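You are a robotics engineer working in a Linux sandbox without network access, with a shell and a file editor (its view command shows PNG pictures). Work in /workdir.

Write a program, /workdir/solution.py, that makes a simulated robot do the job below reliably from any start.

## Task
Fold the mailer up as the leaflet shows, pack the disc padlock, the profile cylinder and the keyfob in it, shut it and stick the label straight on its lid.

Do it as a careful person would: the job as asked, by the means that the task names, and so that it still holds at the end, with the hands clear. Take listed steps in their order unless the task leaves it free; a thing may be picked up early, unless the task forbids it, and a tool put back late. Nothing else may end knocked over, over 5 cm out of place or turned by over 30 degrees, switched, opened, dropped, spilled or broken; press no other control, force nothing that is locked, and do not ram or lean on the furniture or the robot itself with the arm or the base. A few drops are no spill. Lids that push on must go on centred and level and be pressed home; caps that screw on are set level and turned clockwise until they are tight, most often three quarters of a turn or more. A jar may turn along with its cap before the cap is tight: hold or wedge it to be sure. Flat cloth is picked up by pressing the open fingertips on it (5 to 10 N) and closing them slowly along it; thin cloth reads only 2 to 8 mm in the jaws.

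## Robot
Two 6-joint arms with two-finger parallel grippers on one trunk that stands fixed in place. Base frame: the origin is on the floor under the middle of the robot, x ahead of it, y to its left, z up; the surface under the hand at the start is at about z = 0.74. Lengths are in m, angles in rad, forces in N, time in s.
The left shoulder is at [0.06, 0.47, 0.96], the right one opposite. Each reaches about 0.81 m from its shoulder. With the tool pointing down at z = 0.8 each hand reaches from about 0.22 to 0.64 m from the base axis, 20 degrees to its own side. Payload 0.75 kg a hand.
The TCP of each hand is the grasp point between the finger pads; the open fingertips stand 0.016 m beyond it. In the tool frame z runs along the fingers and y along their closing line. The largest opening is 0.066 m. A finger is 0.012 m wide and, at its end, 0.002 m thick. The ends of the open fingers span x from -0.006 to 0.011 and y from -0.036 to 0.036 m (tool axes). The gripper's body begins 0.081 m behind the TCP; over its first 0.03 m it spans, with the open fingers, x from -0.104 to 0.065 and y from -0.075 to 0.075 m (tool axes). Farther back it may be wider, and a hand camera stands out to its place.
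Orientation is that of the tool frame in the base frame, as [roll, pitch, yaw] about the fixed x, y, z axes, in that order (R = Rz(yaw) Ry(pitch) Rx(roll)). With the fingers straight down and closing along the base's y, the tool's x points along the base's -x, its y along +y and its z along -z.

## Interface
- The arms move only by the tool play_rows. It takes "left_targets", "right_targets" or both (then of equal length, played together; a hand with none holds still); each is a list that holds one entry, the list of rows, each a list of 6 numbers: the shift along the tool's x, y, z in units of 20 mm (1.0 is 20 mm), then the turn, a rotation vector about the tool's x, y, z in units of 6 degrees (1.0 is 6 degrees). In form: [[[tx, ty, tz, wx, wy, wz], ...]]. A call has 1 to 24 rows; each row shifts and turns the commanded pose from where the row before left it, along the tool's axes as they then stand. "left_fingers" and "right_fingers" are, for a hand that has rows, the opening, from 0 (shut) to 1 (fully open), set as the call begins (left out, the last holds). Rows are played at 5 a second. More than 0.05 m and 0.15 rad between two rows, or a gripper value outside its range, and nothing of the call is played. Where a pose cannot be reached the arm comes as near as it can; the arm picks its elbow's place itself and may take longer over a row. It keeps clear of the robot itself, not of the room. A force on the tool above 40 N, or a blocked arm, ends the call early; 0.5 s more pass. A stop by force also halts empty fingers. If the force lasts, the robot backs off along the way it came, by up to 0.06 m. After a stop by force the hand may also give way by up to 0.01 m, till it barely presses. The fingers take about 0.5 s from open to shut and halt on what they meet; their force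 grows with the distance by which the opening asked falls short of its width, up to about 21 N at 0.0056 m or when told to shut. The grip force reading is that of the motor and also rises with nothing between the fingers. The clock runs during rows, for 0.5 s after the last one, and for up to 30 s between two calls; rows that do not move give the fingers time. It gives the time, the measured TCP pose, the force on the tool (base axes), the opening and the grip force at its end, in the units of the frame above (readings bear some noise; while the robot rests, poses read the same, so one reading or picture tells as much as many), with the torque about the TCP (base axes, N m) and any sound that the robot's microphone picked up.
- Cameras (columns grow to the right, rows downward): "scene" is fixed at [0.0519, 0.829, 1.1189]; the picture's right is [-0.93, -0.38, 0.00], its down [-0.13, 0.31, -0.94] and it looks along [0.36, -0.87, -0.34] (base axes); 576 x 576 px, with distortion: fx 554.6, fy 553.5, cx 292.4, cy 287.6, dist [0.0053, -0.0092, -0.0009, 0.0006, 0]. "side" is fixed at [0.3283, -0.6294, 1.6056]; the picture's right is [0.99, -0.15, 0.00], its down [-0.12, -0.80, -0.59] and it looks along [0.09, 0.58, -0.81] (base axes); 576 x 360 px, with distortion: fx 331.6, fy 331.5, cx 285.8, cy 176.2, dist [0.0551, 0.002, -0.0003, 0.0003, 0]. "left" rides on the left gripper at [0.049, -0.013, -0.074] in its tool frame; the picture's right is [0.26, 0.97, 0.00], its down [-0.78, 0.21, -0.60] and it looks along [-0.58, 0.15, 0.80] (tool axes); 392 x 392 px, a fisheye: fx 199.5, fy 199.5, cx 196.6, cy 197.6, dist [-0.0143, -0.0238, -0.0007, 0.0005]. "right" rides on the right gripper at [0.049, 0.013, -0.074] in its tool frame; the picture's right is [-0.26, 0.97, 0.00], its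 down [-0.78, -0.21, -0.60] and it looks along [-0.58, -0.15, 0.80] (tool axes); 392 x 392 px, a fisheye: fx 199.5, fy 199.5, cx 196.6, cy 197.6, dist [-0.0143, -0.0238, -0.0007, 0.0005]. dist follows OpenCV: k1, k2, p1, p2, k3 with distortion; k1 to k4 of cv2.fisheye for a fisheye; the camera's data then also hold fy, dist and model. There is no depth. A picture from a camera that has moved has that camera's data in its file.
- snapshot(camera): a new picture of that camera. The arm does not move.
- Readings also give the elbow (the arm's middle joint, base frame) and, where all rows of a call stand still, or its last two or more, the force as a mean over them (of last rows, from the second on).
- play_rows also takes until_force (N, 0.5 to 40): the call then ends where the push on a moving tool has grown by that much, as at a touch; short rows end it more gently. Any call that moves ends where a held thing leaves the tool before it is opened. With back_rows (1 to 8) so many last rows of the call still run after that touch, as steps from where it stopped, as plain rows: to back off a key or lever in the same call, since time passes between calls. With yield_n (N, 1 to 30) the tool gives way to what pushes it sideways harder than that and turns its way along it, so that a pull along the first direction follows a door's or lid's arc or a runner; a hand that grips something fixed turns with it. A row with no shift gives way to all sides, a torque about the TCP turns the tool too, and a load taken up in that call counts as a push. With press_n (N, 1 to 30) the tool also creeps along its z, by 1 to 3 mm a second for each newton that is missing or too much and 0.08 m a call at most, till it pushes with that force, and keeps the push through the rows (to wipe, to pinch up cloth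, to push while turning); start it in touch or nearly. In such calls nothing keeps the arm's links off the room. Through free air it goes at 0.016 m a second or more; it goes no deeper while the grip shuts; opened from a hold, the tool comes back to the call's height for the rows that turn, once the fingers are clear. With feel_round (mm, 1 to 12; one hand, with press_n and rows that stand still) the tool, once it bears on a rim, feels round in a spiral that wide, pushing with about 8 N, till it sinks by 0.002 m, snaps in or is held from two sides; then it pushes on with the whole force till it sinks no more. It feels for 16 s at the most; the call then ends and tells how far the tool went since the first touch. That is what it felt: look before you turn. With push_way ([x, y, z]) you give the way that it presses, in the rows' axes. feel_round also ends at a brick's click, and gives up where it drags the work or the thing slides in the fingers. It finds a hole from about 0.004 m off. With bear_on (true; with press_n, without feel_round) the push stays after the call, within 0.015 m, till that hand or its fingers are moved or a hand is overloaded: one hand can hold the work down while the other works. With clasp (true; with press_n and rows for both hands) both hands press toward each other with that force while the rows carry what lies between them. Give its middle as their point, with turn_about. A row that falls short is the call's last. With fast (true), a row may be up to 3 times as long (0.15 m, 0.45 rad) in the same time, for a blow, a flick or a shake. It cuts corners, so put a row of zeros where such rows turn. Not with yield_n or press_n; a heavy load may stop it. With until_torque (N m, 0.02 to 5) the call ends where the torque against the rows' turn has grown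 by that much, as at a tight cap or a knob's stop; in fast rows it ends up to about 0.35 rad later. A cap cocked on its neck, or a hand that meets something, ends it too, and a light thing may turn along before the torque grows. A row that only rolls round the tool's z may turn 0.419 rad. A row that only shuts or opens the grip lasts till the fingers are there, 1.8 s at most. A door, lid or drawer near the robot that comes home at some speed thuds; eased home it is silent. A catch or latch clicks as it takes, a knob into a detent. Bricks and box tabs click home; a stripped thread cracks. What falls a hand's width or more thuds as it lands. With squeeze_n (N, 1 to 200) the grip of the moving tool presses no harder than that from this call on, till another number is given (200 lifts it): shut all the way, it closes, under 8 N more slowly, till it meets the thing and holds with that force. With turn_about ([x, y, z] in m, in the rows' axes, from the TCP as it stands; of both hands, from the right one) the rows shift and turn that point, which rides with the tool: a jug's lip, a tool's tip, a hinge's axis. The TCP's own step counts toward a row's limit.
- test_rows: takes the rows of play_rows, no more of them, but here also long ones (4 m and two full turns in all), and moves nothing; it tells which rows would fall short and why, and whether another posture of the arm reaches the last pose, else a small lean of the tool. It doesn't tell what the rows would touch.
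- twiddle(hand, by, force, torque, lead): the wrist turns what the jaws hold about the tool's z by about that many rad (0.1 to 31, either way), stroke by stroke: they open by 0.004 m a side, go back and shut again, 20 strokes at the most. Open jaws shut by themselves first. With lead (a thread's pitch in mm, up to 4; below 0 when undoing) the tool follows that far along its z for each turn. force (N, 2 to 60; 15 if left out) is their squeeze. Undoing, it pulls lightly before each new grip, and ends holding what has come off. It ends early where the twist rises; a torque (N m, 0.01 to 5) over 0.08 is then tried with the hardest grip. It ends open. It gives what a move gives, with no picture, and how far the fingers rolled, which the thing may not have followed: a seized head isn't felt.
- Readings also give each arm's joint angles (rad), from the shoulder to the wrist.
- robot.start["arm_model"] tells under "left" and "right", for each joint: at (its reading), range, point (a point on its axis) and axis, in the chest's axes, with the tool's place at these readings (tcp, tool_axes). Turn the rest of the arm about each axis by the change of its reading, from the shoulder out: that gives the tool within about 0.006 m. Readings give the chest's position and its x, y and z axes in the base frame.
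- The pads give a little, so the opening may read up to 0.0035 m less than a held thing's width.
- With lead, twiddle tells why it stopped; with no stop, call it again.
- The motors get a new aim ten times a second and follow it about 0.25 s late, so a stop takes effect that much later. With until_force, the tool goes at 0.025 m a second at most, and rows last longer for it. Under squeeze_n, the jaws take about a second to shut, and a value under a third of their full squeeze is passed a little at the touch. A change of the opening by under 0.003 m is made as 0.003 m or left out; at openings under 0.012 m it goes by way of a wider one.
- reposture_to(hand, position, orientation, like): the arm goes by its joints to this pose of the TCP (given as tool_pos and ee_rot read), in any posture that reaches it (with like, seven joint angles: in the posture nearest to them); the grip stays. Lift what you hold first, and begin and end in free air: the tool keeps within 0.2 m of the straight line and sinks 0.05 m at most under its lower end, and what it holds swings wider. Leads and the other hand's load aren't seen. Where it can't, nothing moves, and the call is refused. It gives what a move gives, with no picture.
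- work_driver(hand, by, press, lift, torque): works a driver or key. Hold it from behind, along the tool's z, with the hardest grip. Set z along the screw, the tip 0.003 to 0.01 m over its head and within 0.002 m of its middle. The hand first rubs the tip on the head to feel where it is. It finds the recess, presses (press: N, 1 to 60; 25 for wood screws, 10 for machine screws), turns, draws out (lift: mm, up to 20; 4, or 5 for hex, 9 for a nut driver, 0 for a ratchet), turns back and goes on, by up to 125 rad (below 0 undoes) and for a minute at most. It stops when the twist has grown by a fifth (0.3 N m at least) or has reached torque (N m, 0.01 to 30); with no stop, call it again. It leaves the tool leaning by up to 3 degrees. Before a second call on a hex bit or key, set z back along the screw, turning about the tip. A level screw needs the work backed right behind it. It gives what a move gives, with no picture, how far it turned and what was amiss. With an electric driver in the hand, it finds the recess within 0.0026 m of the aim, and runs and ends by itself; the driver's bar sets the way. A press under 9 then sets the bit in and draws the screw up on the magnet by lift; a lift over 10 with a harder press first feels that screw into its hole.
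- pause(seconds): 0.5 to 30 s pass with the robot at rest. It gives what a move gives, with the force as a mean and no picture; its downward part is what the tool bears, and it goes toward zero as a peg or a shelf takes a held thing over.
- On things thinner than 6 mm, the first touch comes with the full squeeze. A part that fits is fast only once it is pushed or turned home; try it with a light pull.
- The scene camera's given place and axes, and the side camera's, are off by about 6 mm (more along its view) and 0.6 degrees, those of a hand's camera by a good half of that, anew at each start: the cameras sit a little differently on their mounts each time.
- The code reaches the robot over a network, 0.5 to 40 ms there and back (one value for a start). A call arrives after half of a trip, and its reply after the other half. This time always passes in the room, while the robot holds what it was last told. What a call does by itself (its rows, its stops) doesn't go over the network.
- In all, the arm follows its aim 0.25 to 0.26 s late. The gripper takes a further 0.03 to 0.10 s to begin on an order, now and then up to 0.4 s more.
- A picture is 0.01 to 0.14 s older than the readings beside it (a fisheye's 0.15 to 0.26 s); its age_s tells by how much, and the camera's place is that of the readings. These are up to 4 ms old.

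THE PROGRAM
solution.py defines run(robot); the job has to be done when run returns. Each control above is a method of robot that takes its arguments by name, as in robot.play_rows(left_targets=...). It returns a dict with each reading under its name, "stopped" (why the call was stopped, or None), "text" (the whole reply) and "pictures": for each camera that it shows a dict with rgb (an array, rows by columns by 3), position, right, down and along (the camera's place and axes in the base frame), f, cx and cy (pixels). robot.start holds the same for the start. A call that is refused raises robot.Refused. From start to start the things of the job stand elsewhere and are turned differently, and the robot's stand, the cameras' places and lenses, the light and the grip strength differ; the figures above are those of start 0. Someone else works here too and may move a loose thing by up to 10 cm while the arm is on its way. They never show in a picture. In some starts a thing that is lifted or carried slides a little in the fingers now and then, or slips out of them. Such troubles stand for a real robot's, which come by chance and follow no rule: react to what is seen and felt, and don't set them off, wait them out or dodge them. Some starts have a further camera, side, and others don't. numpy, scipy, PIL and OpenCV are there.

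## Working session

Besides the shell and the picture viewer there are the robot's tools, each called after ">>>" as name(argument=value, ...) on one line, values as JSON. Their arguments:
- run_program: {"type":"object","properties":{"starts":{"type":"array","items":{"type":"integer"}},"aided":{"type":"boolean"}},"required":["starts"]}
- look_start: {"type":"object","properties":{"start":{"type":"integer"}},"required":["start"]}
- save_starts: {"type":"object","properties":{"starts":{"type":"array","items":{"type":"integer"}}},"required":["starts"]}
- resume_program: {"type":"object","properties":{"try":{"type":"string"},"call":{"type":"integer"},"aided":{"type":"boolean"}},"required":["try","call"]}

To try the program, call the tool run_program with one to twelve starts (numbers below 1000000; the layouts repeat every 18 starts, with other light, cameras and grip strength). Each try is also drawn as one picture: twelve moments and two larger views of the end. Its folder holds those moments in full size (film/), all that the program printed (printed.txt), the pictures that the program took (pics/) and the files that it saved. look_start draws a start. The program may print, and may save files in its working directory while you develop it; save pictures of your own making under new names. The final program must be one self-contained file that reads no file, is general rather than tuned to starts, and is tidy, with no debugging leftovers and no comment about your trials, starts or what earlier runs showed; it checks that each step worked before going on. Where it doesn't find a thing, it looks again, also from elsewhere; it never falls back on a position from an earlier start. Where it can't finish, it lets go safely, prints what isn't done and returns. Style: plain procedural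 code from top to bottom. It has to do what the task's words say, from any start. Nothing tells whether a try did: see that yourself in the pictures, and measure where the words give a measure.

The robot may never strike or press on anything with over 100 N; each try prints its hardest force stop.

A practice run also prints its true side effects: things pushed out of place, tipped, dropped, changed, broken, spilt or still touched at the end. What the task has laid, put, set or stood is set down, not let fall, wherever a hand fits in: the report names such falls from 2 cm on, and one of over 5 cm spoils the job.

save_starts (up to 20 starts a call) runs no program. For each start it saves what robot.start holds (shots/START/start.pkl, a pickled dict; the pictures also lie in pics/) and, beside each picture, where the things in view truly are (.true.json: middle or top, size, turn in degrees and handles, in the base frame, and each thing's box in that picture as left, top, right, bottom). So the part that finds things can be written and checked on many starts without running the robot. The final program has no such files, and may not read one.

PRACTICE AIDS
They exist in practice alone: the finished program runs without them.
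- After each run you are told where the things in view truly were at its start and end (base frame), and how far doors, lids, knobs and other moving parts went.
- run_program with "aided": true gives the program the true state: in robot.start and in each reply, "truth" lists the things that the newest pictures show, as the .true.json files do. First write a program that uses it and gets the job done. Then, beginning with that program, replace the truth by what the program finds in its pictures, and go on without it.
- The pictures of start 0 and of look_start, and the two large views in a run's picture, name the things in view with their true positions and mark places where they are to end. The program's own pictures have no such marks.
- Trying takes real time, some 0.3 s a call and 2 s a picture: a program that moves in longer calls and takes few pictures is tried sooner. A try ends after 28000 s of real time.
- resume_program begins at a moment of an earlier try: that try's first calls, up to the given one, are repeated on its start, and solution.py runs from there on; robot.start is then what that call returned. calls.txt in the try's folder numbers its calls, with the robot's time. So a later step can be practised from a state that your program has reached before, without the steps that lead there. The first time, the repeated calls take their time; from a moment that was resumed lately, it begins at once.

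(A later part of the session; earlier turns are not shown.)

```bash
cd /workdir/src; cat d_see.py e_act.py
```

```text
# ---------------------------------------------------------------- the hand cameras

def block(*layers):
    """Corners of a convex part from layers (z, x from, x to, y from, y to) in mm."""
    return np.array([(x, y, z) for z, x0, x1, y0, y1 in layers for x in (x0, x1) for y in (y0, y1)]) * MM


FINGER = [block((16, -1.5, 9.5, 0, 1), (-36, -20, 20, 5, 23)),
          block((-36, -20, 20, 5, 23), (-44, -24, 27.5, 6, 27), (-56, -28, 28.5, 7, 27), (-70, -24, 22, 7, 27))]
FINGER_EDGES = [((9.1, 0.37, 16), (15.6, 14.13, -16), -1, 16), ((6.6, 0, 16), (1.55, 0, 16), 1, 4),
                ((-2.6, 0.4, 11.5), (-21.25, 5.57, -40), 1, 16)]
PALM = [block((-66, -25, 35, -72, 72), (-95, -35, 38, -72, 72)), block((-88, -98, -62, -22, 22), (-130, -106, -66, -22, 22)),
        block((-110, -70, 0, -15, 15), (-130, -70, 0, -15, 15)), block((-68, 38, 60, -27, 27), (-92, 35, 65, -27, 27)),
        block((-95, -24, 24, -24, 24), (-230, -24, 24, -24, 24))]


def finger_parts(opening):
    return [(part + [0, opening / 2, 0]) * [1, s, 1] for part in FINGER for s in (1, -1)]


def camera_pose(picture):
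    return pose(picture['position'], nearest_rotation(np.stack([picture[k] for k in ('right', 'down', 'along')], 1)))


def pixels(picture, camera, points):
    Q = apply(inv(camera), points)
    radius, k = np.hypot(Q[..., 0], Q[..., 1]) + 1e-12, picture['dist']
    t = np.minimum(np.arctan2(radius, Q[..., 2]), 1.5)
    scale = t * (1 + k[0] * t ** 2 + k[1] * t ** 4 + k[2] * t ** 6 + k[3] * t ** 8) / radius
    return Q[..., :2] * scale[..., None] * [picture['f'], picture['fy']] + [picture['cx'], picture['cy']]


def sample(image, uv):
    flat = uv.reshape(1, -1, 2).astype(np.float32)
    parts = [cv2.remap(image, flat[:, i:i + 30000], None, cv2.INTER_LINEAR)[0] for i in range(0, flat.shape[1], 30000)]
    return np.concatenate(parts).reshape(uv.shape[:-1] + image.shape[2:])


def picture_of(hand):
    picture = dict(S['robot'].snapshot(camera=hand)['pictures'][hand])
    picture.update(hand=hand, q=read_joints(hand), opening=width(hand),
                   other=(read_joints(OTHER[hand]), width(OTHER[hand])))
    S['mount'].setdefault(hand, inv(reading(hand)) @ camera_pose(picture))
    trace('picture', picture) #dbg
    return picture


def camera_of(picture):
    return true_pose(picture['hand'], picture['q']) @ S['mount'][picture['hand']]


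def clear_view(picture):
    """Mask of the pixels that neither hand hides."""
    hand, mask = picture['hand'], np.zeros(picture['rgb'].shape[:2], np.uint8)
    cv2.circle(mask, (int(picture['cx']), int(picture['cy'])), 205, 1, -1)
    mask[352:] = 0
    other = inv(true_pose(hand, picture['q'])) @ true_pose(OTHER[hand], picture['other'][0])
    parts = finger_parts(picture['opening']) + [apply(other, part) for part in finger_parts(picture['other'][1]) + PALM]
    t = np.linspace(0, 1, 5)[:, None, None, None]
    for part in parts:
        uv = pixels(picture, S['mount'][hand], (part[:, None] * t + part[None] * (1 - t)).reshape(-1, 3))
        if (np.linalg.norm(uv - [picture['cx'], picture['cy']], axis=1) < 215).any():
            cv2.fillConvexPoly(mask, cv2.convexHull(uv.astype(np.int32)), 0)
    return cv2.erode(mask, np.ones((7, 7), np.uint8), borderValue=0)


def warmth_and_shade(picture):
    """Two images, each relative to the light nearby: red over blue, which is high on card, and brightness."""
    image = cv2.GaussianBlur(picture['rgb'].astype(np.float32), (0, 0), 0.7)
    light = cv2.GaussianBlur(image.mean(2), (0, 0), 12) + 20
    return 150 * (image[..., 0] - 0.85 * image[..., 2]) / light, 150 * image.mean(2) / light


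def find_edges(image, mask, uv, normals, reach, either_way=False):
    """How far along its normal each point has the image's best fall, and how strong that is."""
    steps = np.arange(-reach - 1.5, reach + 1.6, 0.5)
    line = uv[:, None] + steps[:, None] * normals[:, None]
    values = sample(image, line)
    fall, steps = (values[:, :-4] - values[:, 4:]) * sample(mask, line)[:, 2:-2], steps[2:-2]
    fall = abs(fall) if either_way else fall
    k = (fall * np.exp(-0.5 * (steps / reach) ** 2))[:, 1:-1].argmax(1) + 1
    before, best, after = (fall[np.arange(len(k)), k + i] for i in (-1, 0, 1))
    offsets = steps[k] + np.clip(0.25 * (after - before) / np.maximum(2 * best - before - after, 1e-3), -0.5, 0.5)
    return offsets, np.where(abs(offsets) < reach, best, 0)


def across(picture, camera, points, tangents):
    """Pixels of points on edges, the edges' normals there, and how a point's motion moves it along that normal."""
    uv = pixels(picture, camera, points)
    slopes = np.stack([pixels(picture, camera, points + step * 1e-5) - uv for step in np.eye(3)], -1) / 1e-5
    along = np.einsum('nij,nj->ni', slopes, tangents)
    normals = unit(np.c_[along[:, 1], -along[:, 0]])
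    return uv, normals, np.einsum('ni,nij->nj', normals, slopes)


def robust_step(J, offsets, prior, away, noise):
    """Least squares step that shrugs off stray edges; 'away' is how far the estimate already lies from the prior's mean."""
    step = np.zeros(J.shape[1])
    for scale in (4, 2, 1, 1):
        weights = 1 / (1 + ((offsets - J @ step) / (noise * scale)) ** 2) / (2 * noise) ** 2
        normal = (J.T * weights) @ J
        covariance = np.linalg.solve(np.eye(len(step)) + prior @ normal, prior)
        step = covariance @ (J.T @ (weights * (offsets + J @ away))) - away
    return step, covariance


def fit_mount(hand, pictures):
    """Find how the camera sits on the hand from the outline of its own fingers against the card."""
    given, shift = S['mount'][hand], np.zeros(6)
    for reach in (20, 12, 8, 5, 3, 2):
        camera, rows, offsets = nudge(given, shift), [], []
        for picture in pictures:
            image = cv2.GaussianBlur(-picture['rgb'][..., 0].astype(np.float32), (0, 0), 0.7)
            for s in (1, -1):
                for a, b, sign, count in FINGER_EDGES:
                    a, b = ((np.array(p) * MM + [0, picture['opening'] / 2, 0]) * [1, s, 1] for p in (a, b))
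                    points = np.linspace(a, b, count + 1)[1:]
                    uv, normals, slopes = across(picture, camera, points, np.tile(-s * sign * (b - a), (count, 1)))
                    found, strength = find_edges(image, np.ones(image.shape, np.uint8), uv, normals, reach)
                    rows.append(-np.c_[slopes, np.cross(points - camera[:3, 3], slopes)][strength > 35])
                    offsets.append(found[strength > 35])
        prior = np.diag([0.004] * 3 + [0.004] * 3) ** 2
        shift += robust_step(np.concatenate(rows), np.concatenate(offsets), prior, shift, max(0.25, reach / 8))[0]
    S['mount'][hand] = nudge(given, shift)


def make_rim():
    """Points along the panels' outlines and the slots: panel, place, outward normal, and whether it is a slot."""
    rim = []
    for i, name in enumerate(NAMES):
        outline = PANELS[name][3]
        for a, b in zip(outline, np.roll(outline, -1, 0)):
            count, along = max(1, int(np.linalg.norm(b - a) / 0.004)), unit(b - a)
            rim += [np.r_[i, a + (b - a) * (k + 0.5) / count, along[1], -along[0], 0] for k in range(count)]
    for slot in SLOTS:
        for s in (1, -1):
            rim += [np.r_[0, slot + [x * MM, s * 0.0024], 0, -s, 1] for x in (-9, -4.5, 0, 4.5, 9)]
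            rim += [np.r_[0, slot + [s * 0.0128, 0], -s, 0, 1]] * 2
    return np.array(rim)


RIM = make_rim()
WIDE = (25, 13, 8, 5, 3, 2)


def card_along(frames, eye, points, own):
    """How far from the eye, as a share of the way to each point, the first panel other than the point's own lies."""
    nearest = np.full(len(points), np.inf)
    for i, name in enumerate(NAMES):
        back = inv(frames[name])
        start, ends = apply(back, eye), apply(back, points)
        for face in (-CARD / 2, CARD / 2):
            share = (start[2] - face) / (start[2] - ends[:, 2] + 1e-12)
            hit = (share > 0) & (own != i) & inside(PANELS[name][3], start + share[:, None] * (ends - start))
            nearest[hit] = np.minimum(nearest[hit], share[hit])
    return nearest


def visible_edges(eye):
    """The mailer's edges as seen from the eye: panel, point, direction (card on its one side), and whether card lies behind."""
    frames, own, slot = panel_frames(), RIM[:, 0].astype(int), RIM[:, 5] > 0
    T = np.array([frames[name] for name in NAMES])[own]
    points = T[:, :3, 3] + np.einsum('nij,nj->ni', T[:, :3, :2], RIM[:, 1:3])
    outward = np.einsum('nij,nj->ni', T[:, :3, :2], RIM[:, 3:5])
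    near_face = T[:, :3, 2] * np.sign(((eye - points) * T[:, :3, 2]).sum(1))[:, None]
    far_edge = (((points - eye) * outward).sum(1) > 0) | slot
    tangents = np.cross(outward, near_face)
    points = points + near_face * np.where(far_edge, CARD / 2, -CARD / 2)[:, None]
    distance = np.linalg.norm(points - eye, axis=1)
    beside = unit(np.cross(eye - points, tangents))
    hidden = card_along(frames, eye, points, own) < 1 - 0.005 / distance
    behind = (np.minimum(*(card_along(frames, eye, points + beside * k, own) for k in (0.0012, 0.004))) - 1) * distance
    keep = ~hidden & (slot | (behind > 0.012))
    return own[keep], points[keep], tangents[keep], (np.isfinite(behind) & ~slot)[keep]


def fit_mailer(picture, reaches):
    """Correct the arm's, the mailer's and the folds' estimates by one picture; gives the share of the edges that fit."""
    hand, count = picture['hand'], len(S['x'])
    (warmth, shade), mask = warmth_and_shade(picture), clear_view(picture)
    start, wobble = S['x'].copy(), np.zeros(6)
    prior = np.diag(np.r_[np.zeros(count), [0.0008] * 3, [0.003] * 3] ** 2)
    prior[:count, :count] = S['P']
    for reach in reaches:
        camera, frames = nudge(camera_of(picture), wobble), panel_frames()
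        own, points, tangents, on_card = visible_edges(camera[:3, 3])
        uv, normals, slopes = across(picture, camera, points, tangents)
        offsets, strength = np.where(on_card, find_edges(shade, mask, uv, normals, reach, True), find_edges(warmth, mask, uv, normals, reach))
        seen = sample(mask, uv) > 0
        J = np.zeros((len(points), count + 6))
        J[:, count:] = -np.c_[slopes, np.cross(points - camera[:3, 3], slopes)]
        T, joint_motion, _ = forward(hand, picture['q'] + S['x'][OFFSETS[hand]])
        J[:, OFFSETS[hand]] = -np.c_[slopes, np.cross(points - T[:3, 3], slopes)] @ joint_motion
        J[:, FOOT[hand]] = -slopes
        J[:, PLACE] = np.c_[slopes[:, :2], np.cross(points - box()[:3, 3], slopes)[:, 2]]
        for i, name in enumerate(NAMES):
            while name != 'base':
                parent, point, axis, _ = PANELS[name]
                arms = points[own == i] - apply(frames[name], point)
                J[own == i, FOLD[name]] = np.cross(arms, slopes[own == i]) @ frames[name][:3, :3] @ axis
                name = parent
        good = seen & (strength > np.where(on_card, 5, 9))
        step, covariance = robust_step(J[good], offsets[good], prior, np.r_[S['x'] - start, wobble], max(0.4, reach / 6))
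        S['x'] += step[:count]
        wobble += step[count:]
    S['P'] = (covariance + covariance.T)[:count, :count] / 2
    fits = good & (abs(offsets - J @ step) < 1.2)
    trace('fit', picture, uv, seen, fits, on_card, mask, wobble) #dbg
    picture['fits'] = {name: fits[seen & (J[:, FOLD[name]] != 0)] for name in NAMES}
    return fits[seen & ~on_card].mean() if (seen & ~on_card).any() else 0.0


def square(half, step):
    ticks = np.arange(-round(half / step), round(half / step) + 1) * step
    return np.stack(np.meshgrid(ticks, ticks, indexing='ij'), -1)


def from_above(picture, points, z):
    """The picture's colours at these points of a level plane, and whether they are in sight."""
    uv = pixels(picture, camera_of(picture), np.dstack([points, np.full(points.shape[:2], z)]))
    return sample(picture['rgb'].astype(np.float32), uv), sample(clear_view(picture), uv) > 0


def covered(picture, outlines):
    """Mask, at half the picture's size, of what these flat outlines cover."""
    camera, mask = camera_of(picture), np.zeros(np.array(picture['rgb'].shape[:2]) // 2, np.uint8)
    for outline in outlines:
        rim = np.linspace(outline, np.roll(outline, -1, 0), 8, endpoint=False, axis=1).reshape(-1, 3)
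        cv2.fillPoly(mask, [np.int32((pixels(picture, camera, rim) - 0.5) * 8)], 1, shift=4)
    return mask


def silhouette(picture):
    return covered(picture, [PANELS[name][3] @ T[:3, :2].T + T[:3, 3] for name, T in panel_frames().items()])


def card_votes(picture):
    """For each pixel over the table: 1 where card is seen, -1 where something else is, 0 where it is out of sight."""
    logs = cv2.resize(np.log(picture['rgb'] + np.float32(10)), None, fx=0.5, fy=0.5, interpolation=cv2.INTER_AREA)
    warmth = logs[..., 0] - logs[..., 2]
    seen = covered(picture, [np.array([(0.05, -0.6, TABLE), (0.75, -0.6, TABLE), (0.75, 0.6, TABLE), (0.05, 0.6, TABLE)])])
    seen &= clear_view(picture)[::2, ::2]
    return np.where(warmth > np.percentile(warmth[seen > 0], 12) + 0.23, 1, -1) * seen


def search_mailer(pictures, turns):
    """Move the mailer's estimate to where its silhouette matches best, setting out from each of these turns."""
    votes, start, found = [card_votes(picture) for picture in pictures], S['x'][PLACE].copy(), []

    def rated(place):
        S['x'][PLACE] = place
        return (sum((seen * silhouette(picture)).sum() for seen, picture in zip(votes, pictures)), *place)

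    for degrees in turns:
        best = rated(start + [0, 0, np.radians(degrees)])
        for step in (0.032, 0.016, 0.008, 0.004):
            moves = np.r_[np.eye(3), -np.eye(3)] * [step, step, step * 5]
            while (better := max(rated(best[1:] + move) for move in moves))[0] > best[0]:
                best = better
        found.append(best)
    believe(PLACE, max(found)[1:], [0.02, 0.02, 0.08])


def still_picture(hand, T):
    go({hand: T}, {hand: OPENING}, rest=2)
    return picture_of(hand)


def fit_best(picture, reaches, least=0.5, name='base', choices=()):
    """Fit the mailer to the picture, trying these other folds where the panel isn't found; forget it where too little fits."""
    before, results = (S['x'], S['P']), []
    for changed in ({}, *choices):
        S['x'], S['P'] = (part.copy() for part in before)
        for panel, degrees in changed.items():
            expect(panel, degrees, 10)
        share = fit_mailer(picture, WIDE if changed else reaches)
        fits = picture['fits'][name]
        trace('share', picture['hand'], share, changed, fits) #dbg
        results.append((share + (fits.sum() + 2) / (len(fits) + 5), share, picture['fits'], S['x'], S['P']))
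        if not changed and share >= 0.78 and fits.sum() >= 0.55 * len(fits):
            break
    _, share, picture['fits'], *after = max(results, key=lambda result: result[0])
    S['x'], S['P'] = after if share >= least else before
    return share >= least


def look(hand, x=-25, y=200, z=110, name='base', choices=(), far=False):
    """Measure the mailer from beside it; where it isn't as it was left, search for it, and from higher up."""
    for index in FOLD.values():
        if S['P'][index, index] > 0:
            S['P'][index, index] += np.radians(3) ** 2
    may_have_slid(0.006)
    for attempt in range(3):
        T = placed(facing(hand, 90, -5, 0), spot(hand, x, y + 25 * attempt, z + 60 * attempt))
        travel(hand, T)
        picture = still_picture(hand, T)
        if attempt:
            search_mailer([picture], (-20, 0, 20))
        if fit_best(picture, WIDE if far or attempt else WIDE[1:], 0.65 - 0.1 * attempt, name, choices):
            return picture
    raise RuntimeError('the mailer is not seen in the shape it should have')


def calibrate():
    """Find the flat blank, and by its outline how the cameras sit and how far the arms' readings are off."""
    for height, y in ((0.99, 0.17), (1.05, 0.22)):
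        for hand in sorted(HANDS, key=lambda hand: SIDE[hand] * reading(hand)[1, 3]):
            repose(hand, posture(hand, pose([0.33, SIDE[hand] * y, height], DOWN)))
        S['x'][PLACE] = 0.3, 0, 0
        search_mailer([picture_of(hand) for hand in HANDS], range(-45, 46, 15))
        go({hand: pose([0.36, s * 0.3, 0.95], DOWN) for hand, s in SIDE.items()})
        if all([calibrate_arm(hand) for hand in HANDS]):
            return True
    return False


def calibrate_arm(hand):
    middle, s, pictures = box()[:3, 3], SIDE[hand], []
    middle[1] = s * max(s * middle[1], -0.07)
    for x, y, z, heading, out, opening in ((80, 50, 190, 0, 10, 66), (100, 100, 150, 90, 0, 66), (60, 130, 80, 90, 30, 33), (60, 160, 80, 0, 35, 66)):
        T = pose(middle + np.array([x, s * y, z]) * MM, box()[:3, :3].T @ facing(hand, heading, 0, out))
        go({hand: T}, {hand: opening * MM}, rest=2)
        pictures.append(picture_of(hand))
    go({hand: [nudge(T, UP * 0.05), pose([0.38, s * 0.25, 0.92], DOWN)]})
    fit_mount(hand, pictures)
    return sum(fit_best(picture, WIDE[1:] if k > 1 else (30, *WIDE)) for k, picture in enumerate(pictures)) >= 3


def begin(robot):
    spread = np.r_[np.radians([1, 0.4, 0.4, 3, 2, 2.5]), 0.008, 0.004, 0.001]
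    S.update(robot=robot, now=robot.start, q={}, commanded={}, way={}, force={}, mount={}, items={}, clicks=0,
             x=np.zeros(21 + len(NAMES)), P=np.diag(np.r_[spread, spread, np.zeros(3 + len(NAMES))] ** 2))
    S['arm'] = {hand: learn_arm(robot.start['arm_model'][hand]) for hand in HANDS}
    for hand in HANDS:
        take_over(hand)


# ---------------------------------------------------------------- working the card

def leading(R, direction, opening=0.0):
    """The corner of the fingertips that is foremost in that direction."""
    x, y, _ = np.tanh(6 * R.T @ direction)
    return TIP + [x * 0.0055, y * (opening / 2 + 0.001), 0]


def crease(name, changed={}):
    """A point on the panel's crease and the crease's direction."""
    frame = panel_frames(changed)[name]
    return apply(frame, PANELS[name][1]), frame[:3, :3] @ PANELS[name][2]


def on_panel(name, changed, x, y, lift=0.0):
    """Where the blank's point (x, y), lifted off the card's middle plane, is with the panel folded so far (mm)."""
    return apply(panel_frames(changed)[name], np.array([x, y, lift]) * MM)


def hold(hand, x, y, out, back=0, opening=0.05, heading=90):
    """Press the mailer to the table with the fingertips."""
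    R = facing(hand, heading, back, out)
    T = placed(R, spot(hand, x, y, 3), leading(R, -UP) * [1, 0, 1])
    travel(hand, nudge(drawn_back(T, 0.07), UP * 0.04))
    go({hand: nudge(T, UP * 0.008)}, {hand: opening})
    go({hand: [T, (T, -UP * 15)]}, step=0.004)


def let_go(hand):
    T = aim(hand)
    go({hand: [T, nudge(T, UP * 0.004), nudge(drawn_back(T, 0.07), UP * 0.04)]})


def push_braced(hand, stages, **options):
    """Go through the stages (pose, force) while the holding hand pushes the other way, so that the mailer stays."""
    other = OTHER[hand]
    return go({hand: stages, other: [(aim(other), -UP * 15 - force * [0.7, 0.7, 0]) for _, force in stages]}, **options)


def flick(hand, name, x, y, R, shares, degrees, force=7):
    """Raise a panel that lies flat by the friction of a fingertip against its edge; the creases share the turn."""
    point, axis = crease(name)
    edge = on_panel(name, dict.fromkeys(shares, 0), x, y, -1.5)
    outward = unit(edge - point - axis * ((edge - point) @ axis))
    tip = finger_towards(R, outward, OPENING)
    outside = placed(R, edge + outward * 0.006, tip)
    travel(hand, nudge(outside, UP * 0.09))
    go({hand: nudge(outside, UP * 0.006)}, {hand: OPENING})
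    go({hand: [outside, (outside, -UP * 6)]}, step=0.004, rest=1)
    sunk = UP * gap(outside, where(hand))[2]
    T = placed(R, edge + sunk, tip)
    push_braced(hand, [(T, -UP * 6 - outward * 9), (T, -UP * 4 - outward * force)], rest=1)
    stages = []
    for a in np.r_[1, 3, 5, np.linspace(8, degrees, int(degrees / 6))]:
        radial = turn(axis * np.radians(a)) @ outward
        T = placed(R, on_panel(name, {n: share * a for n, share in shares.items()}, x, y, -1.5) + sunk, tip)
        stages.append((T, -radial * force + np.cross(axis, radial) * 1.5))
    push_braced(hand, stages + [(nudge(T, radial * 0.012 + UP * rise), NO_FORCE) for rise in (0, 0.02)])
    for n, share in shares.items():
        expect(n, share * degrees * 0.52 - 3, 8)


def between(stages, step=8):
    """The stages' rows with others in between, so that no number changes by more than the step."""
    stages = np.array(stages, float)
    return np.concatenate([stages[:1]] + [np.linspace(a, b, int(abs(b - a).max() / step) + 2)[1:] for a, b in zip(stages, stages[1:])])


def finger_towards(R, direction, opening):
    """The tip of the finger that stands on that side."""
    return TIP + [0, np.sign(R[:, 1] @ direction) * opening / 2, 0]


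def against(name, changed, x, y, depth, R, tip, slant):
    """The pose in which a finger bears on the panel's outer face: with its tip so far (mm) from the edge's point (x, y),
    or, where the finger's face leans over the panel, with that face on the edge."""
    frame = panel_frames(changed)[name]
    point, axis = crease(name, changed)
    edge = apply(frame, np.array([x, y, -1.5]) * MM)
    radial, face = (unit(v - axis * (v @ axis)) for v in (edge - point, R @ rot('x', slant * np.sign(tip[1])) @ -UP))
    return placed(R, edge - depth * MM * (face if face @ frame[:3, 2] > 0 else radial), tip)


def arrived(hand, within):
    return np.linalg.norm(apply(where(hand), TIP) - apply(aim(hand), TIP)) < within


def insist(hand, T, limit=0.012):
    """Make up for what the card's spring holds the hand back by."""
    lead = np.zeros(3)
    for _ in range(2):
        lead += gap(where(hand), T)[:3]
        go({hand: nudge(T, unit(lead) * min(limit, np.linalg.norm(lead)))}, rest=1)


def wanting(hand):
    """The further push at the fingertips that would bring the hand to where it was sent."""
    T, J, _ = forward(hand, S['q'][hand] + S['x'][OFFSETS[hand]])
    J = J[:3] + np.cross(J[3:].T, T[:3, :3] @ TIP).T
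    return np.linalg.solve((J / STIFFNESS) @ J.T + 3e-4 * np.eye(3), apply(aim(hand), TIP) - apply(where(hand), TIP))


def push_through(hand, path, limit=14):
    """Follow the path step by step against the card's spring, while the holding hand keeps the mailer in its place."""
    other, push, brace = OTHER[hand], NO_FORCE, NO_FORCE
    held, down = aim(other), S['force'][other] * UP
    for T in path:
        if not go({hand: (T, push), other: (held, down + (brace - 0.7 * push) * [1, 1, 0])}):
            return False
        push, brace = (unit(f) * min(limit, np.linalg.norm(f)) for f in (push + 0.7 * wanting(hand), brace + 0.7 * wanting(other) * [1, 1, 0]))
    return True


def astride(name, x, y, towards, changed, flip):
    """The pose with the panel between the fingertips at the blank's point (x, y), the wrist in that direction on the blank."""
    frame = panel_frames(changed)[name]
    z, closing = -frame[:3, :3] @ np.r_[np.cos(np.radians(towards)), np.sin(np.radians(towards)), 0], flip * frame[:3, 2]
    return placed(np.c_[np.cross(closing, z), closing, z], apply(frame, np.array([x, y, 0]) * MM))


def drawn_back(T, distance):
    return T @ pose([0, 0, -distance])


def pinch(hand, T):
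    """Shut the jaws at this pose; True where they hold card."""
    go({hand: T}, {hand: 0}, rest=4)
    return 0.0008 < width(hand) < 0.013


def scoop(hand, name, x, edge, T):
    """Slip the lower finger along the table under the edge of a flap that stands a little off it."""
    R = T[:3, :3]
    outside, under = (placed(R, spot(hand, x, y, 5), finger_towards(R, -UP, OPENING)) for y in (edge + 10, edge - 12))
    travel(hand, nudge(outside, UP * 0.07))
    go({hand: nudge(outside, UP * 0.01)}, {hand: OPENING})
    go({hand: [outside, under]}, step=0.008)


def steer(name, x, y, flip, creases, stages):
    """Poses that carry a pinched panel through stages of the wrist's direction on the blank and these creases' angles."""
    return [astride(name, x, y, towards, dict(zip(creases, degrees)), flip) for towards, *degrees in between(stages, 6)]


def wait(seconds):
    S['now'] = S['robot'].pause(seconds=seconds)


def drag(place, at, out):
    """Slide the mailer over the table under both hands."""
    start, grips = S['x'][PLACE].copy(), {}
    for hand in HANDS:
        grips[hand] = placed(box()[:3, :3].T @ facing(hand, 90, 0, out), spot(hand, *at, 3))
        travel(hand, nudge(grips[hand], UP * 0.09))
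    go({hand: nudge(T, UP * 0.004) for hand, T in grips.items()}, dict.fromkeys(HANDS, 0))
    go({hand: [T, (T, -UP * 10)] for hand, T in grips.items()}, step=0.004)
    before = [apply(inv(box()) @ where(hand), TIP) for hand in HANDS]
    paths = {hand: [] for hand in HANDS}
    for t in np.linspace(0, 1, 9)[1:]:
        last, S['x'][PLACE] = box(), start + t * (place - start)
        for hand, T in grips.items():
            step = apply(box() @ inv(last) @ T, TIP) - apply(T, TIP)
            grips[hand] = nudge(T, step)
            paths[hand].append((grips[hand], -UP * 10 + unit(step) * min(4, np.linalg.norm(step) / 0.001)))
    slack = {hand: unit(gap(path[0][0], path[-1][0])[:3]) * 0.006 for hand, path in paths.items()}
    go({hand: [(nudge(T, slack[hand]), force) for T, force in path] for hand, path in paths.items()}, step=0.012, rest=1)
    after = [apply(where(hand), TIP) - slack[hand] for hand in HANDS]
    yaw = np.angle(complex(*(after[0] - after[1])[:2]) / complex(*(before[0] - before[1])[:2]))
    S['x'][PLACE] = np.r_[(np.mean(after, 0) - turn(yaw * UP) @ np.mean(before, 0))[:2], yaw]
    go({hand: [where(hand), nudge(where(hand), UP * 0.005), nudge(where(hand), UP * 0.09)] for hand in HANDS})
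    may_have_slid(0.015)


def slide_to(place, at, out, seen_from):
    for _ in range(4):
        drag(place, at, out)
        look('left', seen_from, 190, 150, far=True)
        look('right', seen_from, 190, 110)
        if (abs(S['x'][PLACE] - place) < [0.01, 0.012, 0.06]).all():
            return True
    return False
```

```bash
cd /workdir/src; cat f_fold.py g_items.py
```

```text
# ---------------------------------------------------------------- folding the tray

ASTRIDE = 0.03


def take_card(hand, T, bend=1, opening=0.04):
    """Come along the fingers astride the card and pinch it; backs off where they shut on nothing."""
    travel(hand, drawn_back(T, 0.07), bend)
    go({hand: drawn_back(T, 0.04)}, {hand: opening})
    go({hand: T})
    if pinch(hand, T):
        return True
    release(hand, opening)
    return False


def release(hand, opening=0.03):
    T = aim(hand)
    go({hand: T})
    go({hand: T}, {hand: opening}, rest=1)
    go({hand: drawn_back(T, 0.07)})


def take_flap(name, x, edge, T, held_at):
    """Flick a flap on the left off the table and pinch it, while the right hand holds the blank down."""
    hold('right', *held_at)
    flick('left', name, x, edge, facing('left', 0, 0, 16), {name: 1}, 80)
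    scoop('left', name, x, edge, T)
    if pinch('left', T):
        return True
    release('left', OPENING)
    let_go('right')
    return False


def raise_back_wall(hand):
    """Lead the lid by its wing far over the base, so that the back wall springs back to upright."""
    grip = ('left wing', 195, 125, 1, ('back', 'lid', 'left wing'))
    if angle('back') < 15:
        path = steer(*grip, [(88, 0, 0, 50), (88, 40, 0, 35), (88, 88, 0, 15), (88, 44, 0, 25)])
        if not take_flap('left wing', 200, 150.6, path[0], (155, 65, 35)):
            return
        let_go('right')
        hold('right', -20, 60, 30)
        go({hand: path})
        let_go('right')
        start = (88, 44, 0, 25)
    else:
        start = (88, *map(angle, grip[4]))
        if not take_card(hand, steer(*grip, [start])[0], -1):
            return
    hold('right', -15, 168, 40)
    go({hand: steer(*grip, [start, (88, 90, 0, 10), (88, 130, 0, -12), (88, 153, 0, -28)])})
    wait(25)
    tell('top') #dbg
    go({hand: steer(*grip, [(88, 153, 0, -28), (88, 130, 3, -12), (88, 98, 18, 0), (88, 88, 8, 5)])})
    release(hand, 0.04)
    let_go('right')
    for name, degrees in (('back', 82), ('lid', 7), ('left wing', 4), ('left back ear', -8), ('right back ear', -8)):
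        expect(name, degrees, 4)


def raise_front_wall(hand):
    """Lead the front wall by its ear far over the base."""
    grip = ('left front ear', -106, 130, -1, ('front', 'left front ear'))
    if angle('front') < 25:
        path = steer(*grip, [(90, 0, 50), (110, 40, 30), (130, 80, 0)])
        if not take_flap('left front ear', -95, 158.4, path[0], (-22, 22, 24, 0, 0, 170)):
            return
        go({hand: path[:-1]})
        let_go('right')
    elif not take_card(hand, steer(*grip, [(130, *map(angle, grip[4]))])[0], -1):
        return
    hold('right', -15, 178, 40)
    path = steer(*grip, [(130, 92, -10), (120, 110, -30), (110, 130, -40), (100, 150, -40)])
    go({hand: steer(*grip, [(130, 80, 0), (130, 92, -10)])[:-1] + path})
    insist(hand, path[-1])
    wait(25)
    tell('top') #dbg
    go({hand: path[::-1]})
    release(hand, 0.04)
    let_go('right')
    for name, degrees in (('front', 84), ('left front ear', -6), ('right front ear', -6)):
        expect(name, degrees, 4)


def grip_front(hand, degrees, y=50, force=14):
    """Pinch the front wall from above and press the mailer to the table by it."""
    R = facing(hand, 90, 0, 35)
    found, held = (placed(R, on_panel('front', {'front': a}, -108, SIDE[hand] * y)) for a in (angle('front'), degrees))
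    if not take_card(hand, found):
        return False
    go({hand: [held, (held, -UP * force)]})
    return True


def grip_back_ear(hand):
    """Draw the back wall upright by its ear, and press the mailer to the table by it."""
    name = hand + ' back ear'
    frames = [panel_frames({'back': a, name: 90})[name] for a in np.linspace(angle('back'), 89, 4)]
    upright = placed(facing(hand, 180, 26, -3), apply(frames[-1], np.array([106, SIDE[hand] * 138, 0]) * MM))
    path = [frame @ inv(frames[-1]) @ upright for frame in frames]
    if take_card(hand, path[0]):
        go({hand: path[1:] + [(path[-1], -UP * 12)]})
        expect('back', 89, 3)


def fold_back_ear(hand):
    name, path = hand + ' back ear', []
    for degrees, z, heading, back, out in between([(-33, 32, 90, 7, 56), (35, 30, 75, 20, 55), (80, 26, 60, 34, 46),
                                                   (120, 22, 45, 42, 33), (163, 18, 45, 42, 32)], 12):
        R = facing(hand, heading, back, out)
        push = panel_frames({name: degrees})[name][:3, 2]
        path.append(placed(R, on_panel(name, {name: degrees}, 61.5 + z, SIDE[hand] * 146, -1.5), leading(R, push)))
    hold(OTHER[hand], -15, 170, 42)
    travel(hand, nudge(drawn_back(path[0], 0.07), UP * 0.04), -1)
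    go({hand: [drawn_back(path[0], 0.03), path[0]]}, {hand: 0})
    go({hand: path})
    insist(hand, path[-1])
    wait(2)
    go({hand: [path[-2], path[-3], drawn_back(path[-3], 0.11)]})
    let_go(OTHER[hand])
    expect(name, 90, 6)


def fold_front_ear(hand):
    name, R = hand + ' front ear', facing(hand, 0, 5, 12)
    path = [placed(R, on_panel(name, {'front': 85, name: degrees}, -118, SIDE[hand] * 138, -12) - UP * 0.008)
            for degrees, in between([(-25,), (172,)], 12)]
    if not grip_front(OTHER[hand], 85):
        return
    travel(hand, nudge(path[0], UP * 0.07))
    go({hand: nudge(path[0], UP * 0.03)}, {hand: 0})
    go({hand: path})
    wait(2)
    go({hand: path[::-1][:8] + [nudge(path[-9], UP * 0.06)]})
    release(OTHER[hand])
    expect(name, 90, 6)


def side_panels(hand):
    return [hand + name for name in (' outer wall', ' wall top', ' inner wall')]


def start_side(hand):
    """Tip the tray to get under the flat side wall, and bend that up so that it stays off the table."""
    s, holder, chain = SIDE[hand], OTHER[hand], side_panels(hand)
    if not grip_front(holder, 88):
        return
    flat, held = angle(chain[0]) < 12, aim(holder)
    first = (s * 95, 0, 25, 25) if flat else (s * 97, angle(chain[0]), 10, 15)
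    path = steer(chain[2], -38, s * 222, -s, chain, [first, (s * 108, 45, 15, 15), (s * 120, 85, 8, 8)])
    if flat:
        go({holder: nudge(held, UP * 0.02 + box()[:3, 0] * 0.004)}, step=0.008)
        scoop(hand, chain[2], -38, 243, path[0])
        go({holder: [held, (held, -UP * 17)]}, step=0.005)
        go({hand: path[0]})
    if pinch(hand, path[0]) if flat else take_card(hand, path[0], 1, OPENING):
        go({hand: path})
        tell('top') #dbg
        go({hand: path[::-1][:7]})
        for name, degrees in zip(chain, (40, 4, 8)):
            expect(name, degrees, 6)
    release(hand, 0.04)
    release(holder)


def over_side(hand, y, z, heading=180, out=0):
    """The pose with the inner fingertip there and the jaws across the side wall."""
    R = facing(hand, heading, 0, out)
    return placed(R, spot(hand, -28, y, z), finger_towards(R, -SIDE[hand] * box()[:3, 1], ASTRIDE + 0.002))


def rolling_path(hand):
    """A finger's way against the straight side wall, till that stands upright with its inner half nearly level."""
    s, (outer, top, inner), path = SIDE[hand], side_panels(hand), []
    for a, b, heading, out in between([(27, 10, 135, 22), (52, 20, 145, 20), (70, 60, 165, 14)]):
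        R = facing(hand, heading, 0, out)
        tip = finger_towards(R, -s * box()[:3, 1], ASTRIDE + 0.002)
        path.append(against(inner, {outer: a, top: b / 2, inner: b / 2}, -28, s * 243, 30, R, tip, 23))
    return path + [over_side(hand, *stage) for stage in between([(94, 94, 170, 12), (85, 87, 176, 10), (79, 80, 180, 8)], 6)]


def righting_path(hand):
    """The way of the jaws astride a side wall that was rolled before and has sprung back."""
    s, outer, path = SIDE[hand], hand + ' outer wall', []
    for lean, y in between([(np.clip(96 - angle(outer), 15, 48), 160), (0, 155)], 6):
        R = facing(hand, 180 - 1.2 * lean, 0.2 * lean, 0.67 * lean)
        tip = finger_towards(R, s * box()[:3, 1], ASTRIDE)
        path.append(placed(R, on_panel(outer, {outer: 90 - lean}, -28, s * y, -2), tip))
    return path


def roll_side(hand):
    """Push the side wall up and over the ears; bend its top from close by, which later drives its tabs into their slots."""
    holder, (outer, top, inner), outward = OTHER[hand], side_panels(hand), SIDE[hand] * box()[:3, 1]
    first, sprung, S['clicks'] = angle(holder + ' outer wall') < 80, angle(top) + angle(inner) > 50, 0
    if first and sprung:
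        grip_back_ear(holder)
        release(holder)
    if not grip_front(holder, 88, 33, 18):
        return
    path = righting_path(hand) if sprung else rolling_path(hand)
    ready = nudge(path[0], outward * 0.006)
    travel(hand, nudge(ready, UP * 0.08 + outward * 0.02))
    go({hand: ready}, {hand: ASTRIDE})
    if push_through(hand, path + path[-1:]):
        go({hand: (aim(hand), S['force'][hand] * [0.5, 0.5, 1]), holder: (aim(holder), -UP * 14)})
        tell('level') #dbg
        if first:
            release(holder)
            grip_back_ear(holder)
        stages = [(77, 70, 180, 8), (76, 62, 180, 4), (76, 52, 180, 0), (76, 40, 180, 0), (80, 28, 180, 0)][2 * sprung:]
        if go({hand: [(over_side(hand, *stage), -UP * 4) for stage in stages]}, step=0.004) and arrived(hand, 0.012):
            tell('astride') #dbg
            wait(15)
            seat_tabs(hand)
    for name, degrees in zip(side_panels(hand), (90, 80, 100) if S['clicks'] else (50, 50, 60)):
        expect(name, degrees, 0 if S['clicks'] else 8)
    for name in (hand + ' front ear', hand + ' back ear'):
        expect(name, 90, 0 if S['clicks'] else 4)
    release(hand, ASTRIDE)
    release(holder)


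def seat_tabs(hand):
    """Squeeze the rolled wall so that its tabs cross the floor, then drag them down, lightly and hard, into their slots."""
    T = placed(facing(hand, 180, 0, 0), spot(hand, -28, 100, 15))
    for opening in (ASTRIDE, 0.016):
        go({hand: T}, {hand: opening})
        go({hand: [T, nudge(T, UP * 0.003), nudge(T, UP * 0.007)]}, {hand: 0}, rest=3)
        show(hand); tell('squeezed') #dbg
        if not 0.006 < width(hand) < 0.012:
            return
        squeezed = where(hand)
        go({hand: squeezed}, {hand: 0}, rest=1, squeeze_n=6)
        for depth, squeeze, push in ((0.004, 6, 8), (0.009, 18, 22)):
            if not S['clicks']:
                go({hand: (nudge(squeezed, -UP * depth), -UP * push)}, {hand: 0}, rest=1, squeeze_n=squeeze)
                show(hand, S['clicks']); tell('dragged') #dbg
        go({hand: where(hand)})
        low = nudge(T, -UP * 0.007)
        go({hand: aim(hand)}, {hand: 0.0105}, rest=2)
        go({hand: (low, -UP * 3)}, step=0.003, rest=1)
        go({hand: low}, {hand: 0.016}, rest=1, squeeze_n=200)
        show(hand, S['clicks']); tell('opened') #dbg
        if S['clicks']:
            return


def press_side(hand):
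    """Press on the rolled wall's top till its tabs have clicked all the way home."""
    T = placed(facing(hand, 90, 20, 0), spot(hand, -3, 97, 71))
    travel(hand, nudge(T, UP * 0.03))
    go({hand: nudge(T, UP * 0.008)}, {hand: 0}, rest=2)
    for force in (19, 24, 28, 32):
        go({hand: [T, (T, -UP * force)]}, step=0.004, rest=1)
        show(hand, S['clicks']) #dbg
        go({hand: [T, nudge(T, UP * 0.008)]})
        if S['clicks'] >= 2:
            break
    go({hand: nudge(T, UP * 0.04)})
    for name in (side_panels(hand) + [hand + ' front ear', hand + ' back ear']) * (S['clicks'] > 0):
        expect(name, 90, 0)
    tell('pressed') #dbg
    return S['clicks'] > 0


def seen_folded(hand, name, least, choices):
    """Look at the panel from both sides; True where it stands at that angle at least."""
    pictures = look(hand, name=name, choices=choices), look(OTHER[hand])
    fits = np.concatenate([picture['fits'][name] for picture in pictures])
    check(name, fits) #dbg
    if angle(name) < least or fits.sum() < 0.45 * len(fits): RETRY.append(name) #dbg
    return angle(name) >= least and fits.sum() >= 0.45 * len(fits)


def fold(step, hand, name, least):
    """Do a folding step till its panel is seen to stay folded."""
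    for _ in range(4):
        step(hand)
        if seen_folded(hand, name, least, [{name: degrees} for degrees in (0, 18, 36, 54, 72, 90)]):
            return True
    return False


def lock_side(hand):
    shapes = [dict(zip(side_panels(hand), degrees)) for degrees in ((40, 4, 8), (45, 18, 30), (35, 20, 65), (50, 50, 60), (90, 72, 106))]
    for _ in range(5):
        roll_side(hand)
        if seen_folded(hand, hand + ' outer wall', 75, shapes):
            if press_side(hand):
                return True
            seen_folded(hand, hand + ' outer wall', 75, shapes)
    return False


# ---------------------------------------------------------------- the things to pack
# name: (width across the grip, height, radius of the window it is matched in)

ITEMS = {'disc padlock': (0.057, 0.018, 0.036), 'profile cylinder': (0.033, 0.017, 0.043), 'keyfob': (0.036, 0.016, 0.038)}
GROUNDS = ((90, 93, 105), (160, 130, 105))


def drawing(name, u, v, ground):
    """The thing's colours seen from above, at points given in mm along and across it."""
    steel, brass, dark, blue = (175, 175, 175), (195, 150, 65), (60, 60, 70), (60, 105, 200)
    patches = {
        'disc padlock': [(np.hypot(u, v) < 28.6, steel), ((u > 10) & (u < 29) & (abs(v) < 8), ground), (np.hypot(u + 3, v) < 8, brass)],
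        'profile cylinder': [((abs(u) < 35) & (abs(v) < 16), brass), ((abs(u) < 5) & (abs(v - 8) < 8), dark)],
        'keyfob': [(np.hypot(np.maximum(abs(u) - 19, 0), np.maximum(abs(v) - 7, 0)) < 11, blue),
                   (np.hypot(abs(u - 8) - 8, v) < 6, steel)]}
    image = np.full(u.shape + (3,), ground, np.float32)
    for where_so, colour in patches[name]:
        image[where_so] = colour
    return image


def features(image):
    """Warmth of colour, and strength of edges whichever side is the brighter."""
    logs = cv2.GaussianBlur(np.log(image + 25), (0, 0), 0.8)
    slopes = np.sqrt(sum(np.gradient(logs, axis=axis) ** 2 for axis in (0, 1)).sum(2))
    return logs[..., 0] - logs[..., 2], cv2.GaussianBlur(np.tanh(slopes / 0.15), (0, 0), 0.7)


def match_item(name, picture, centre, half, ground, step, yaws):
    """Where around that centre the thing fits best: score (1 at most), x, y and yaw."""
    _, height, radius = ITEMS[name]
    points, local = square(half + radius, step) + centre, square(radius, step)
    image, seen = from_above(picture, points, TABLE + height - 0.001)
    if not seen.any():
        return (0, *centre, 0)
    image[~seen] = np.median(image[seen], 0)
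    if name == 'profile cylinder':
        glare = np.clip((image[..., 1] - 215) / 25, 0, 1)
        image[..., 2] = np.minimum(image[..., 2], 255 - 165 * glare)
    window = np.float32(np.linalg.norm(local, axis=2) < radius)
    window /= window.sum()
    found, best = features(image), (0, *centre, 0)
    spreads = [np.sqrt(abs(cv2.filter2D(f * f, -1, window) - cv2.filter2D(f, -1, window) ** 2) + 0.05 ** 2) for f in found]
    for yaw in yaws:
        u, v = np.moveaxis(local @ turn(yaw * UP)[:2, :2] / MM, -1, 0)
        scores = 0
        for f, spread, wanted in zip(found, spreads, features(drawing(name, u, v, ground))):
            wanted = wanted - (wanted * window).sum()
            scores = scores + cv2.filter2D(f, -1, wanted * window / np.sqrt((wanted ** 2 * window).sum())) / spread / 2
        scores = scores * seen * (abs(points - centre).max(2) <= half)
        best = max(best, (scores.max(), *points[np.unravel_index(scores.argmax(), scores.shape)], yaw))
    return best


def find_item(name, picture, centre, half):
    yaws = np.radians(np.arange(0, 360, 12))
    (_, x, y, yaw), ground = max((match_item(name, picture, centre, half, ground, 0.002, yaws), ground) for ground in GROUNDS)
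    return match_item(name, picture, np.array([x, y]), 0.005, ground, 0.001, yaw + np.radians(np.arange(-10, 11, 2)))


def survey(names, heading=0):
    """Look over the left of the table for these things; notes x, y and yaw of each, or None."""
    best = dict.fromkeys(names, (0.6,))
    for x, y in ((0.34, 0.34), (0.53, 0.26), (0.53, 0.46)):
        T = pose([x, y, 1.03], rot('y', -10 * (x > 0.5)) @ rot('z', heading) @ DOWN)
        travel('left', T)
        picture = still_picture('left', T)
        for name in names:
            best[name] = max(best[name], find_item(name, picture, np.array([0.48, 0.3]), 0.34))
    for name in names:
        S['items'][name] = best[name][1:] or None
    trace('survey', best) #dbg


def within_reach(T):
    """Whether the left arm gets to this pose, and back from it, without being stretched or near its limits."""
    q = true_joints('left', T, np.array([0.3, 0.5, 1.5, 0, 1, np.arctan2(T[1, 0], -T[0, 0])]))[0]
    reached = [true_joints('left', P, q) for P in (T, drawn_back(T, 0.08))]
    return all(miss < 0.001 and q[1] < 1.15 and q[2] > 0.45 and q[4] > 0.25 and abs(q[5]) < 2.8 for q, miss in reached)


def grasp_for(name):
    """The most upright grip across the thing that the left arm reaches, clear of the leaflet and best leant away from the fisheye."""
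    (x, y, yaw), choices = S['items'][name], []
    for heading in (0, 180) + (90, 270) * (name == 'disc padlock'):
        for lean in (8, 16, 24, 0, -8, -16, -24):
            for tilt in (0, 7, -7) + (14, -14) * (name != 'disc padlock'):
                R = rot('z', np.degrees(yaw) + heading) @ rot('x', tilt) @ rot('y', lean) @ DOWN
                T = placed(R, np.array([x, y, TABLE + 0.004 + ITEMS[name][0] / 2 * np.sin(np.radians(abs(tilt)))]))
                palm = apply(T, np.concatenate(PALM[:4]))
                cost = abs(lean) + 30 * (lean < 8) + 2 * abs(tilt) + 10 * (heading % 180 > 0)
                cost += 400 * max(0, (palm[:, 0] - 0.4 * (palm[:, 2] - TABLE))[palm[:, 1] < 0.24].max(initial=0) - 0.62)
                choices.append((cost + 1000 * (palm[:, 0].min() < 0.19 and palm[:, 2].min() < 0.845), len(choices), T, lean))
    for _, _, T, lean in sorted(choices):
        if within_reach(T):
            return T, lean
    raise RuntimeError('the %s lies out of reach' % name)


def holds(name):
    return abs(width('left') - ITEMS[name][0]) < 0.008


def pick(name):
    """Look at the thing from close by, follow it if it has been moved, and lift it; gives the hand's lean, or None."""
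    for _ in range(3):
        T, lean = grasp_for(name)
        travel('left', drawn_back(T, 0.08))
        picture, noted = still_picture('left', drawn_back(T, 0.065)), S['items'][name]
        score, *S['items'][name] = find_item(name, picture, np.array(noted[:2]), 0.12)
        trace('pick', name, score, noted, lean) #dbg
        if score < 0.58:
            return None
        seen, new_lean = grasp_for(name)
        if np.linalg.norm(gap(T, seen)[:3]) < 0.02 and np.linalg.norm(gap(T, seen)[3:]) < 0.5:
            break
    else:
        return None
    go({'left': [drawn_back(seen, 0.05), drawn_back(seen, 0.025)]}, {'left': ITEMS[name][0] + 0.018})
    if go({'left': seen}, step=0.008):
        go({'left': seen}, {'left': 0}, rest=4)
    if holds(name) and go({'left': drawn_back(seen, 0.035)}, step=0.015) and holds(name):
        return new_lean
    go({'left': aim('left')}, {'left': OPENING}, rest=2)
    go({'left': drawn_back(seen, 0.08)})


def carry(name, stops):
    """Take the thing along straight lines, the hand turning as its joints allow; False where it has slipped out."""
    start, q, path = aim('left'), S['q']['left'], []
    for T in stops:
        end = posture('left', T)
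        for t in np.linspace(0, 1, int(abs(end - q).max() / 0.3) + 2)[1:]:
            path.append(pose(blend(start, T, t)[:3, 3], true_pose('left', q + t * (end - q))[:3, :3]))
        start, q = T, end
    return go({'left': path}) and holds(name)


def set_down(name, T):
    """Lower the thing till it bears, open a little and draw back; False where it was lost before."""
    go({'left': [drawn_back(T, 0.012)]}, step=0.015)
    go({'left': (T, -UP * 4)}, step=0.004, rest=1)
    held = holds(name)
    go({'left': aim('left')}, {'left': ITEMS[name][0] + 0.005}, rest=2)
    go({'left': [T, drawn_back(T, 0.025)]}, step=0.008)
    return held


def out_of_the_way(x, y):
    return y > max(0.31, 0.46 - 0.7 * max(0, x - 0.42))


def in_mailer(x, y):
    return (abs(apply(inv(box()), [x, y, TABLE])[:2]) < [0.05, 0.085]).all()


def park(name, lean):
    """Set the held thing down at the table's left, clear of the others."""
    others = np.array([place[:2] for other, place in S['items'].items() if place and other != name]).reshape(-1, 2)
    spots = [(x, y) for x in np.arange(0.32, 0.55, 0.02) for y in np.arange(0.4, 0.55, 0.02) if out_of_the_way(x, y - 0.045)]
    spots.sort(key=lambda p: np.linalg.norm(p - aim('left')[:2, 3]) + 20 * np.maximum(0, 0.11 - np.linalg.norm(others - p, axis=1)).sum())
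    for x, y in spots:
        T = placed(rot('y', lean) @ DOWN, np.array([x, y, TABLE + 0.004]))
        if within_reach(T):
            break
    done = carry(name, [drawn_back(T, 0.035)]) and set_down(name, T)
    go({'left': drawn_back(aim('left'), 0.055)})
    S['items'][name] = (x, y, 0.0)
    return done


def pack(name, lean):
    """Set the held thing into the mailer; beside a wall the hand tilts inward, so that its fingers keep off the wall's top."""
    if lean < 8:
        return park(name, lean)
    y, tilt = {'profile cylinder': (-59, -14), 'keyfob': (53, 14), 'disc padlock': (-3, 0)}[name]
    R = box()[:3, :3] @ rot('x', tilt) @ rot('y', -lean) @ rot('z', 180) @ DOWN
    T = placed(R, spot('left', 4, y, 7 + ITEMS[name][0] / MM / 2 * np.sin(np.radians(abs(tilt)))))
    x, y, _ = apply(inv(box()), aim('left')[:3, 3]) / MM
    stops = [pose(spot('left', x, 330, 55), aim('left')[:3, :3])] * bool(x > 0 and y < 330)
    stops += [placed(rot('z', swing) @ R, spot('left', -10, y, z))
              for swing, y, z in ((50, 330, 40), (30, 240, 40), (15, 170, 92), (0, 100, 92))]
    if not carry(name, stops + [drawn_back(T, 0.088)]):
        return False
    set_down(name, T)
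    go({'left': drawn_back(T, 0.1)})
    score, *S['items'][name] = find_item(name, still_picture('left', drawn_back(T, 0.11)), T[:2, 3], 0.04)
    trace('packed', name, score) #dbg
    return score > 0.5


def move_item(name, deliver, is_there):
    """Pick the thing up and deliver it; where it is missed or lost, look for it again."""
    stand_by('right')
    for heading in (0, 40, -40, 0, 40):
        if S['items'][name]:
            if is_there(*S['items'][name][:2]):
                return True
            lean = pick(name)
            if lean is not None and deliver(name, lean) and is_there(*S['items'][name][:2]):
                return True
        survey([name], heading)
    return False


def clear_room():
    """Move the things to pack out of the space that folding needs."""
    survey(list(ITEMS))
    order = sorted(ITEMS, key=lambda name: -(S['items'][name] or (0, 0))[1])
    return all(move_item(name, park, out_of_the_way) for name in order)
```

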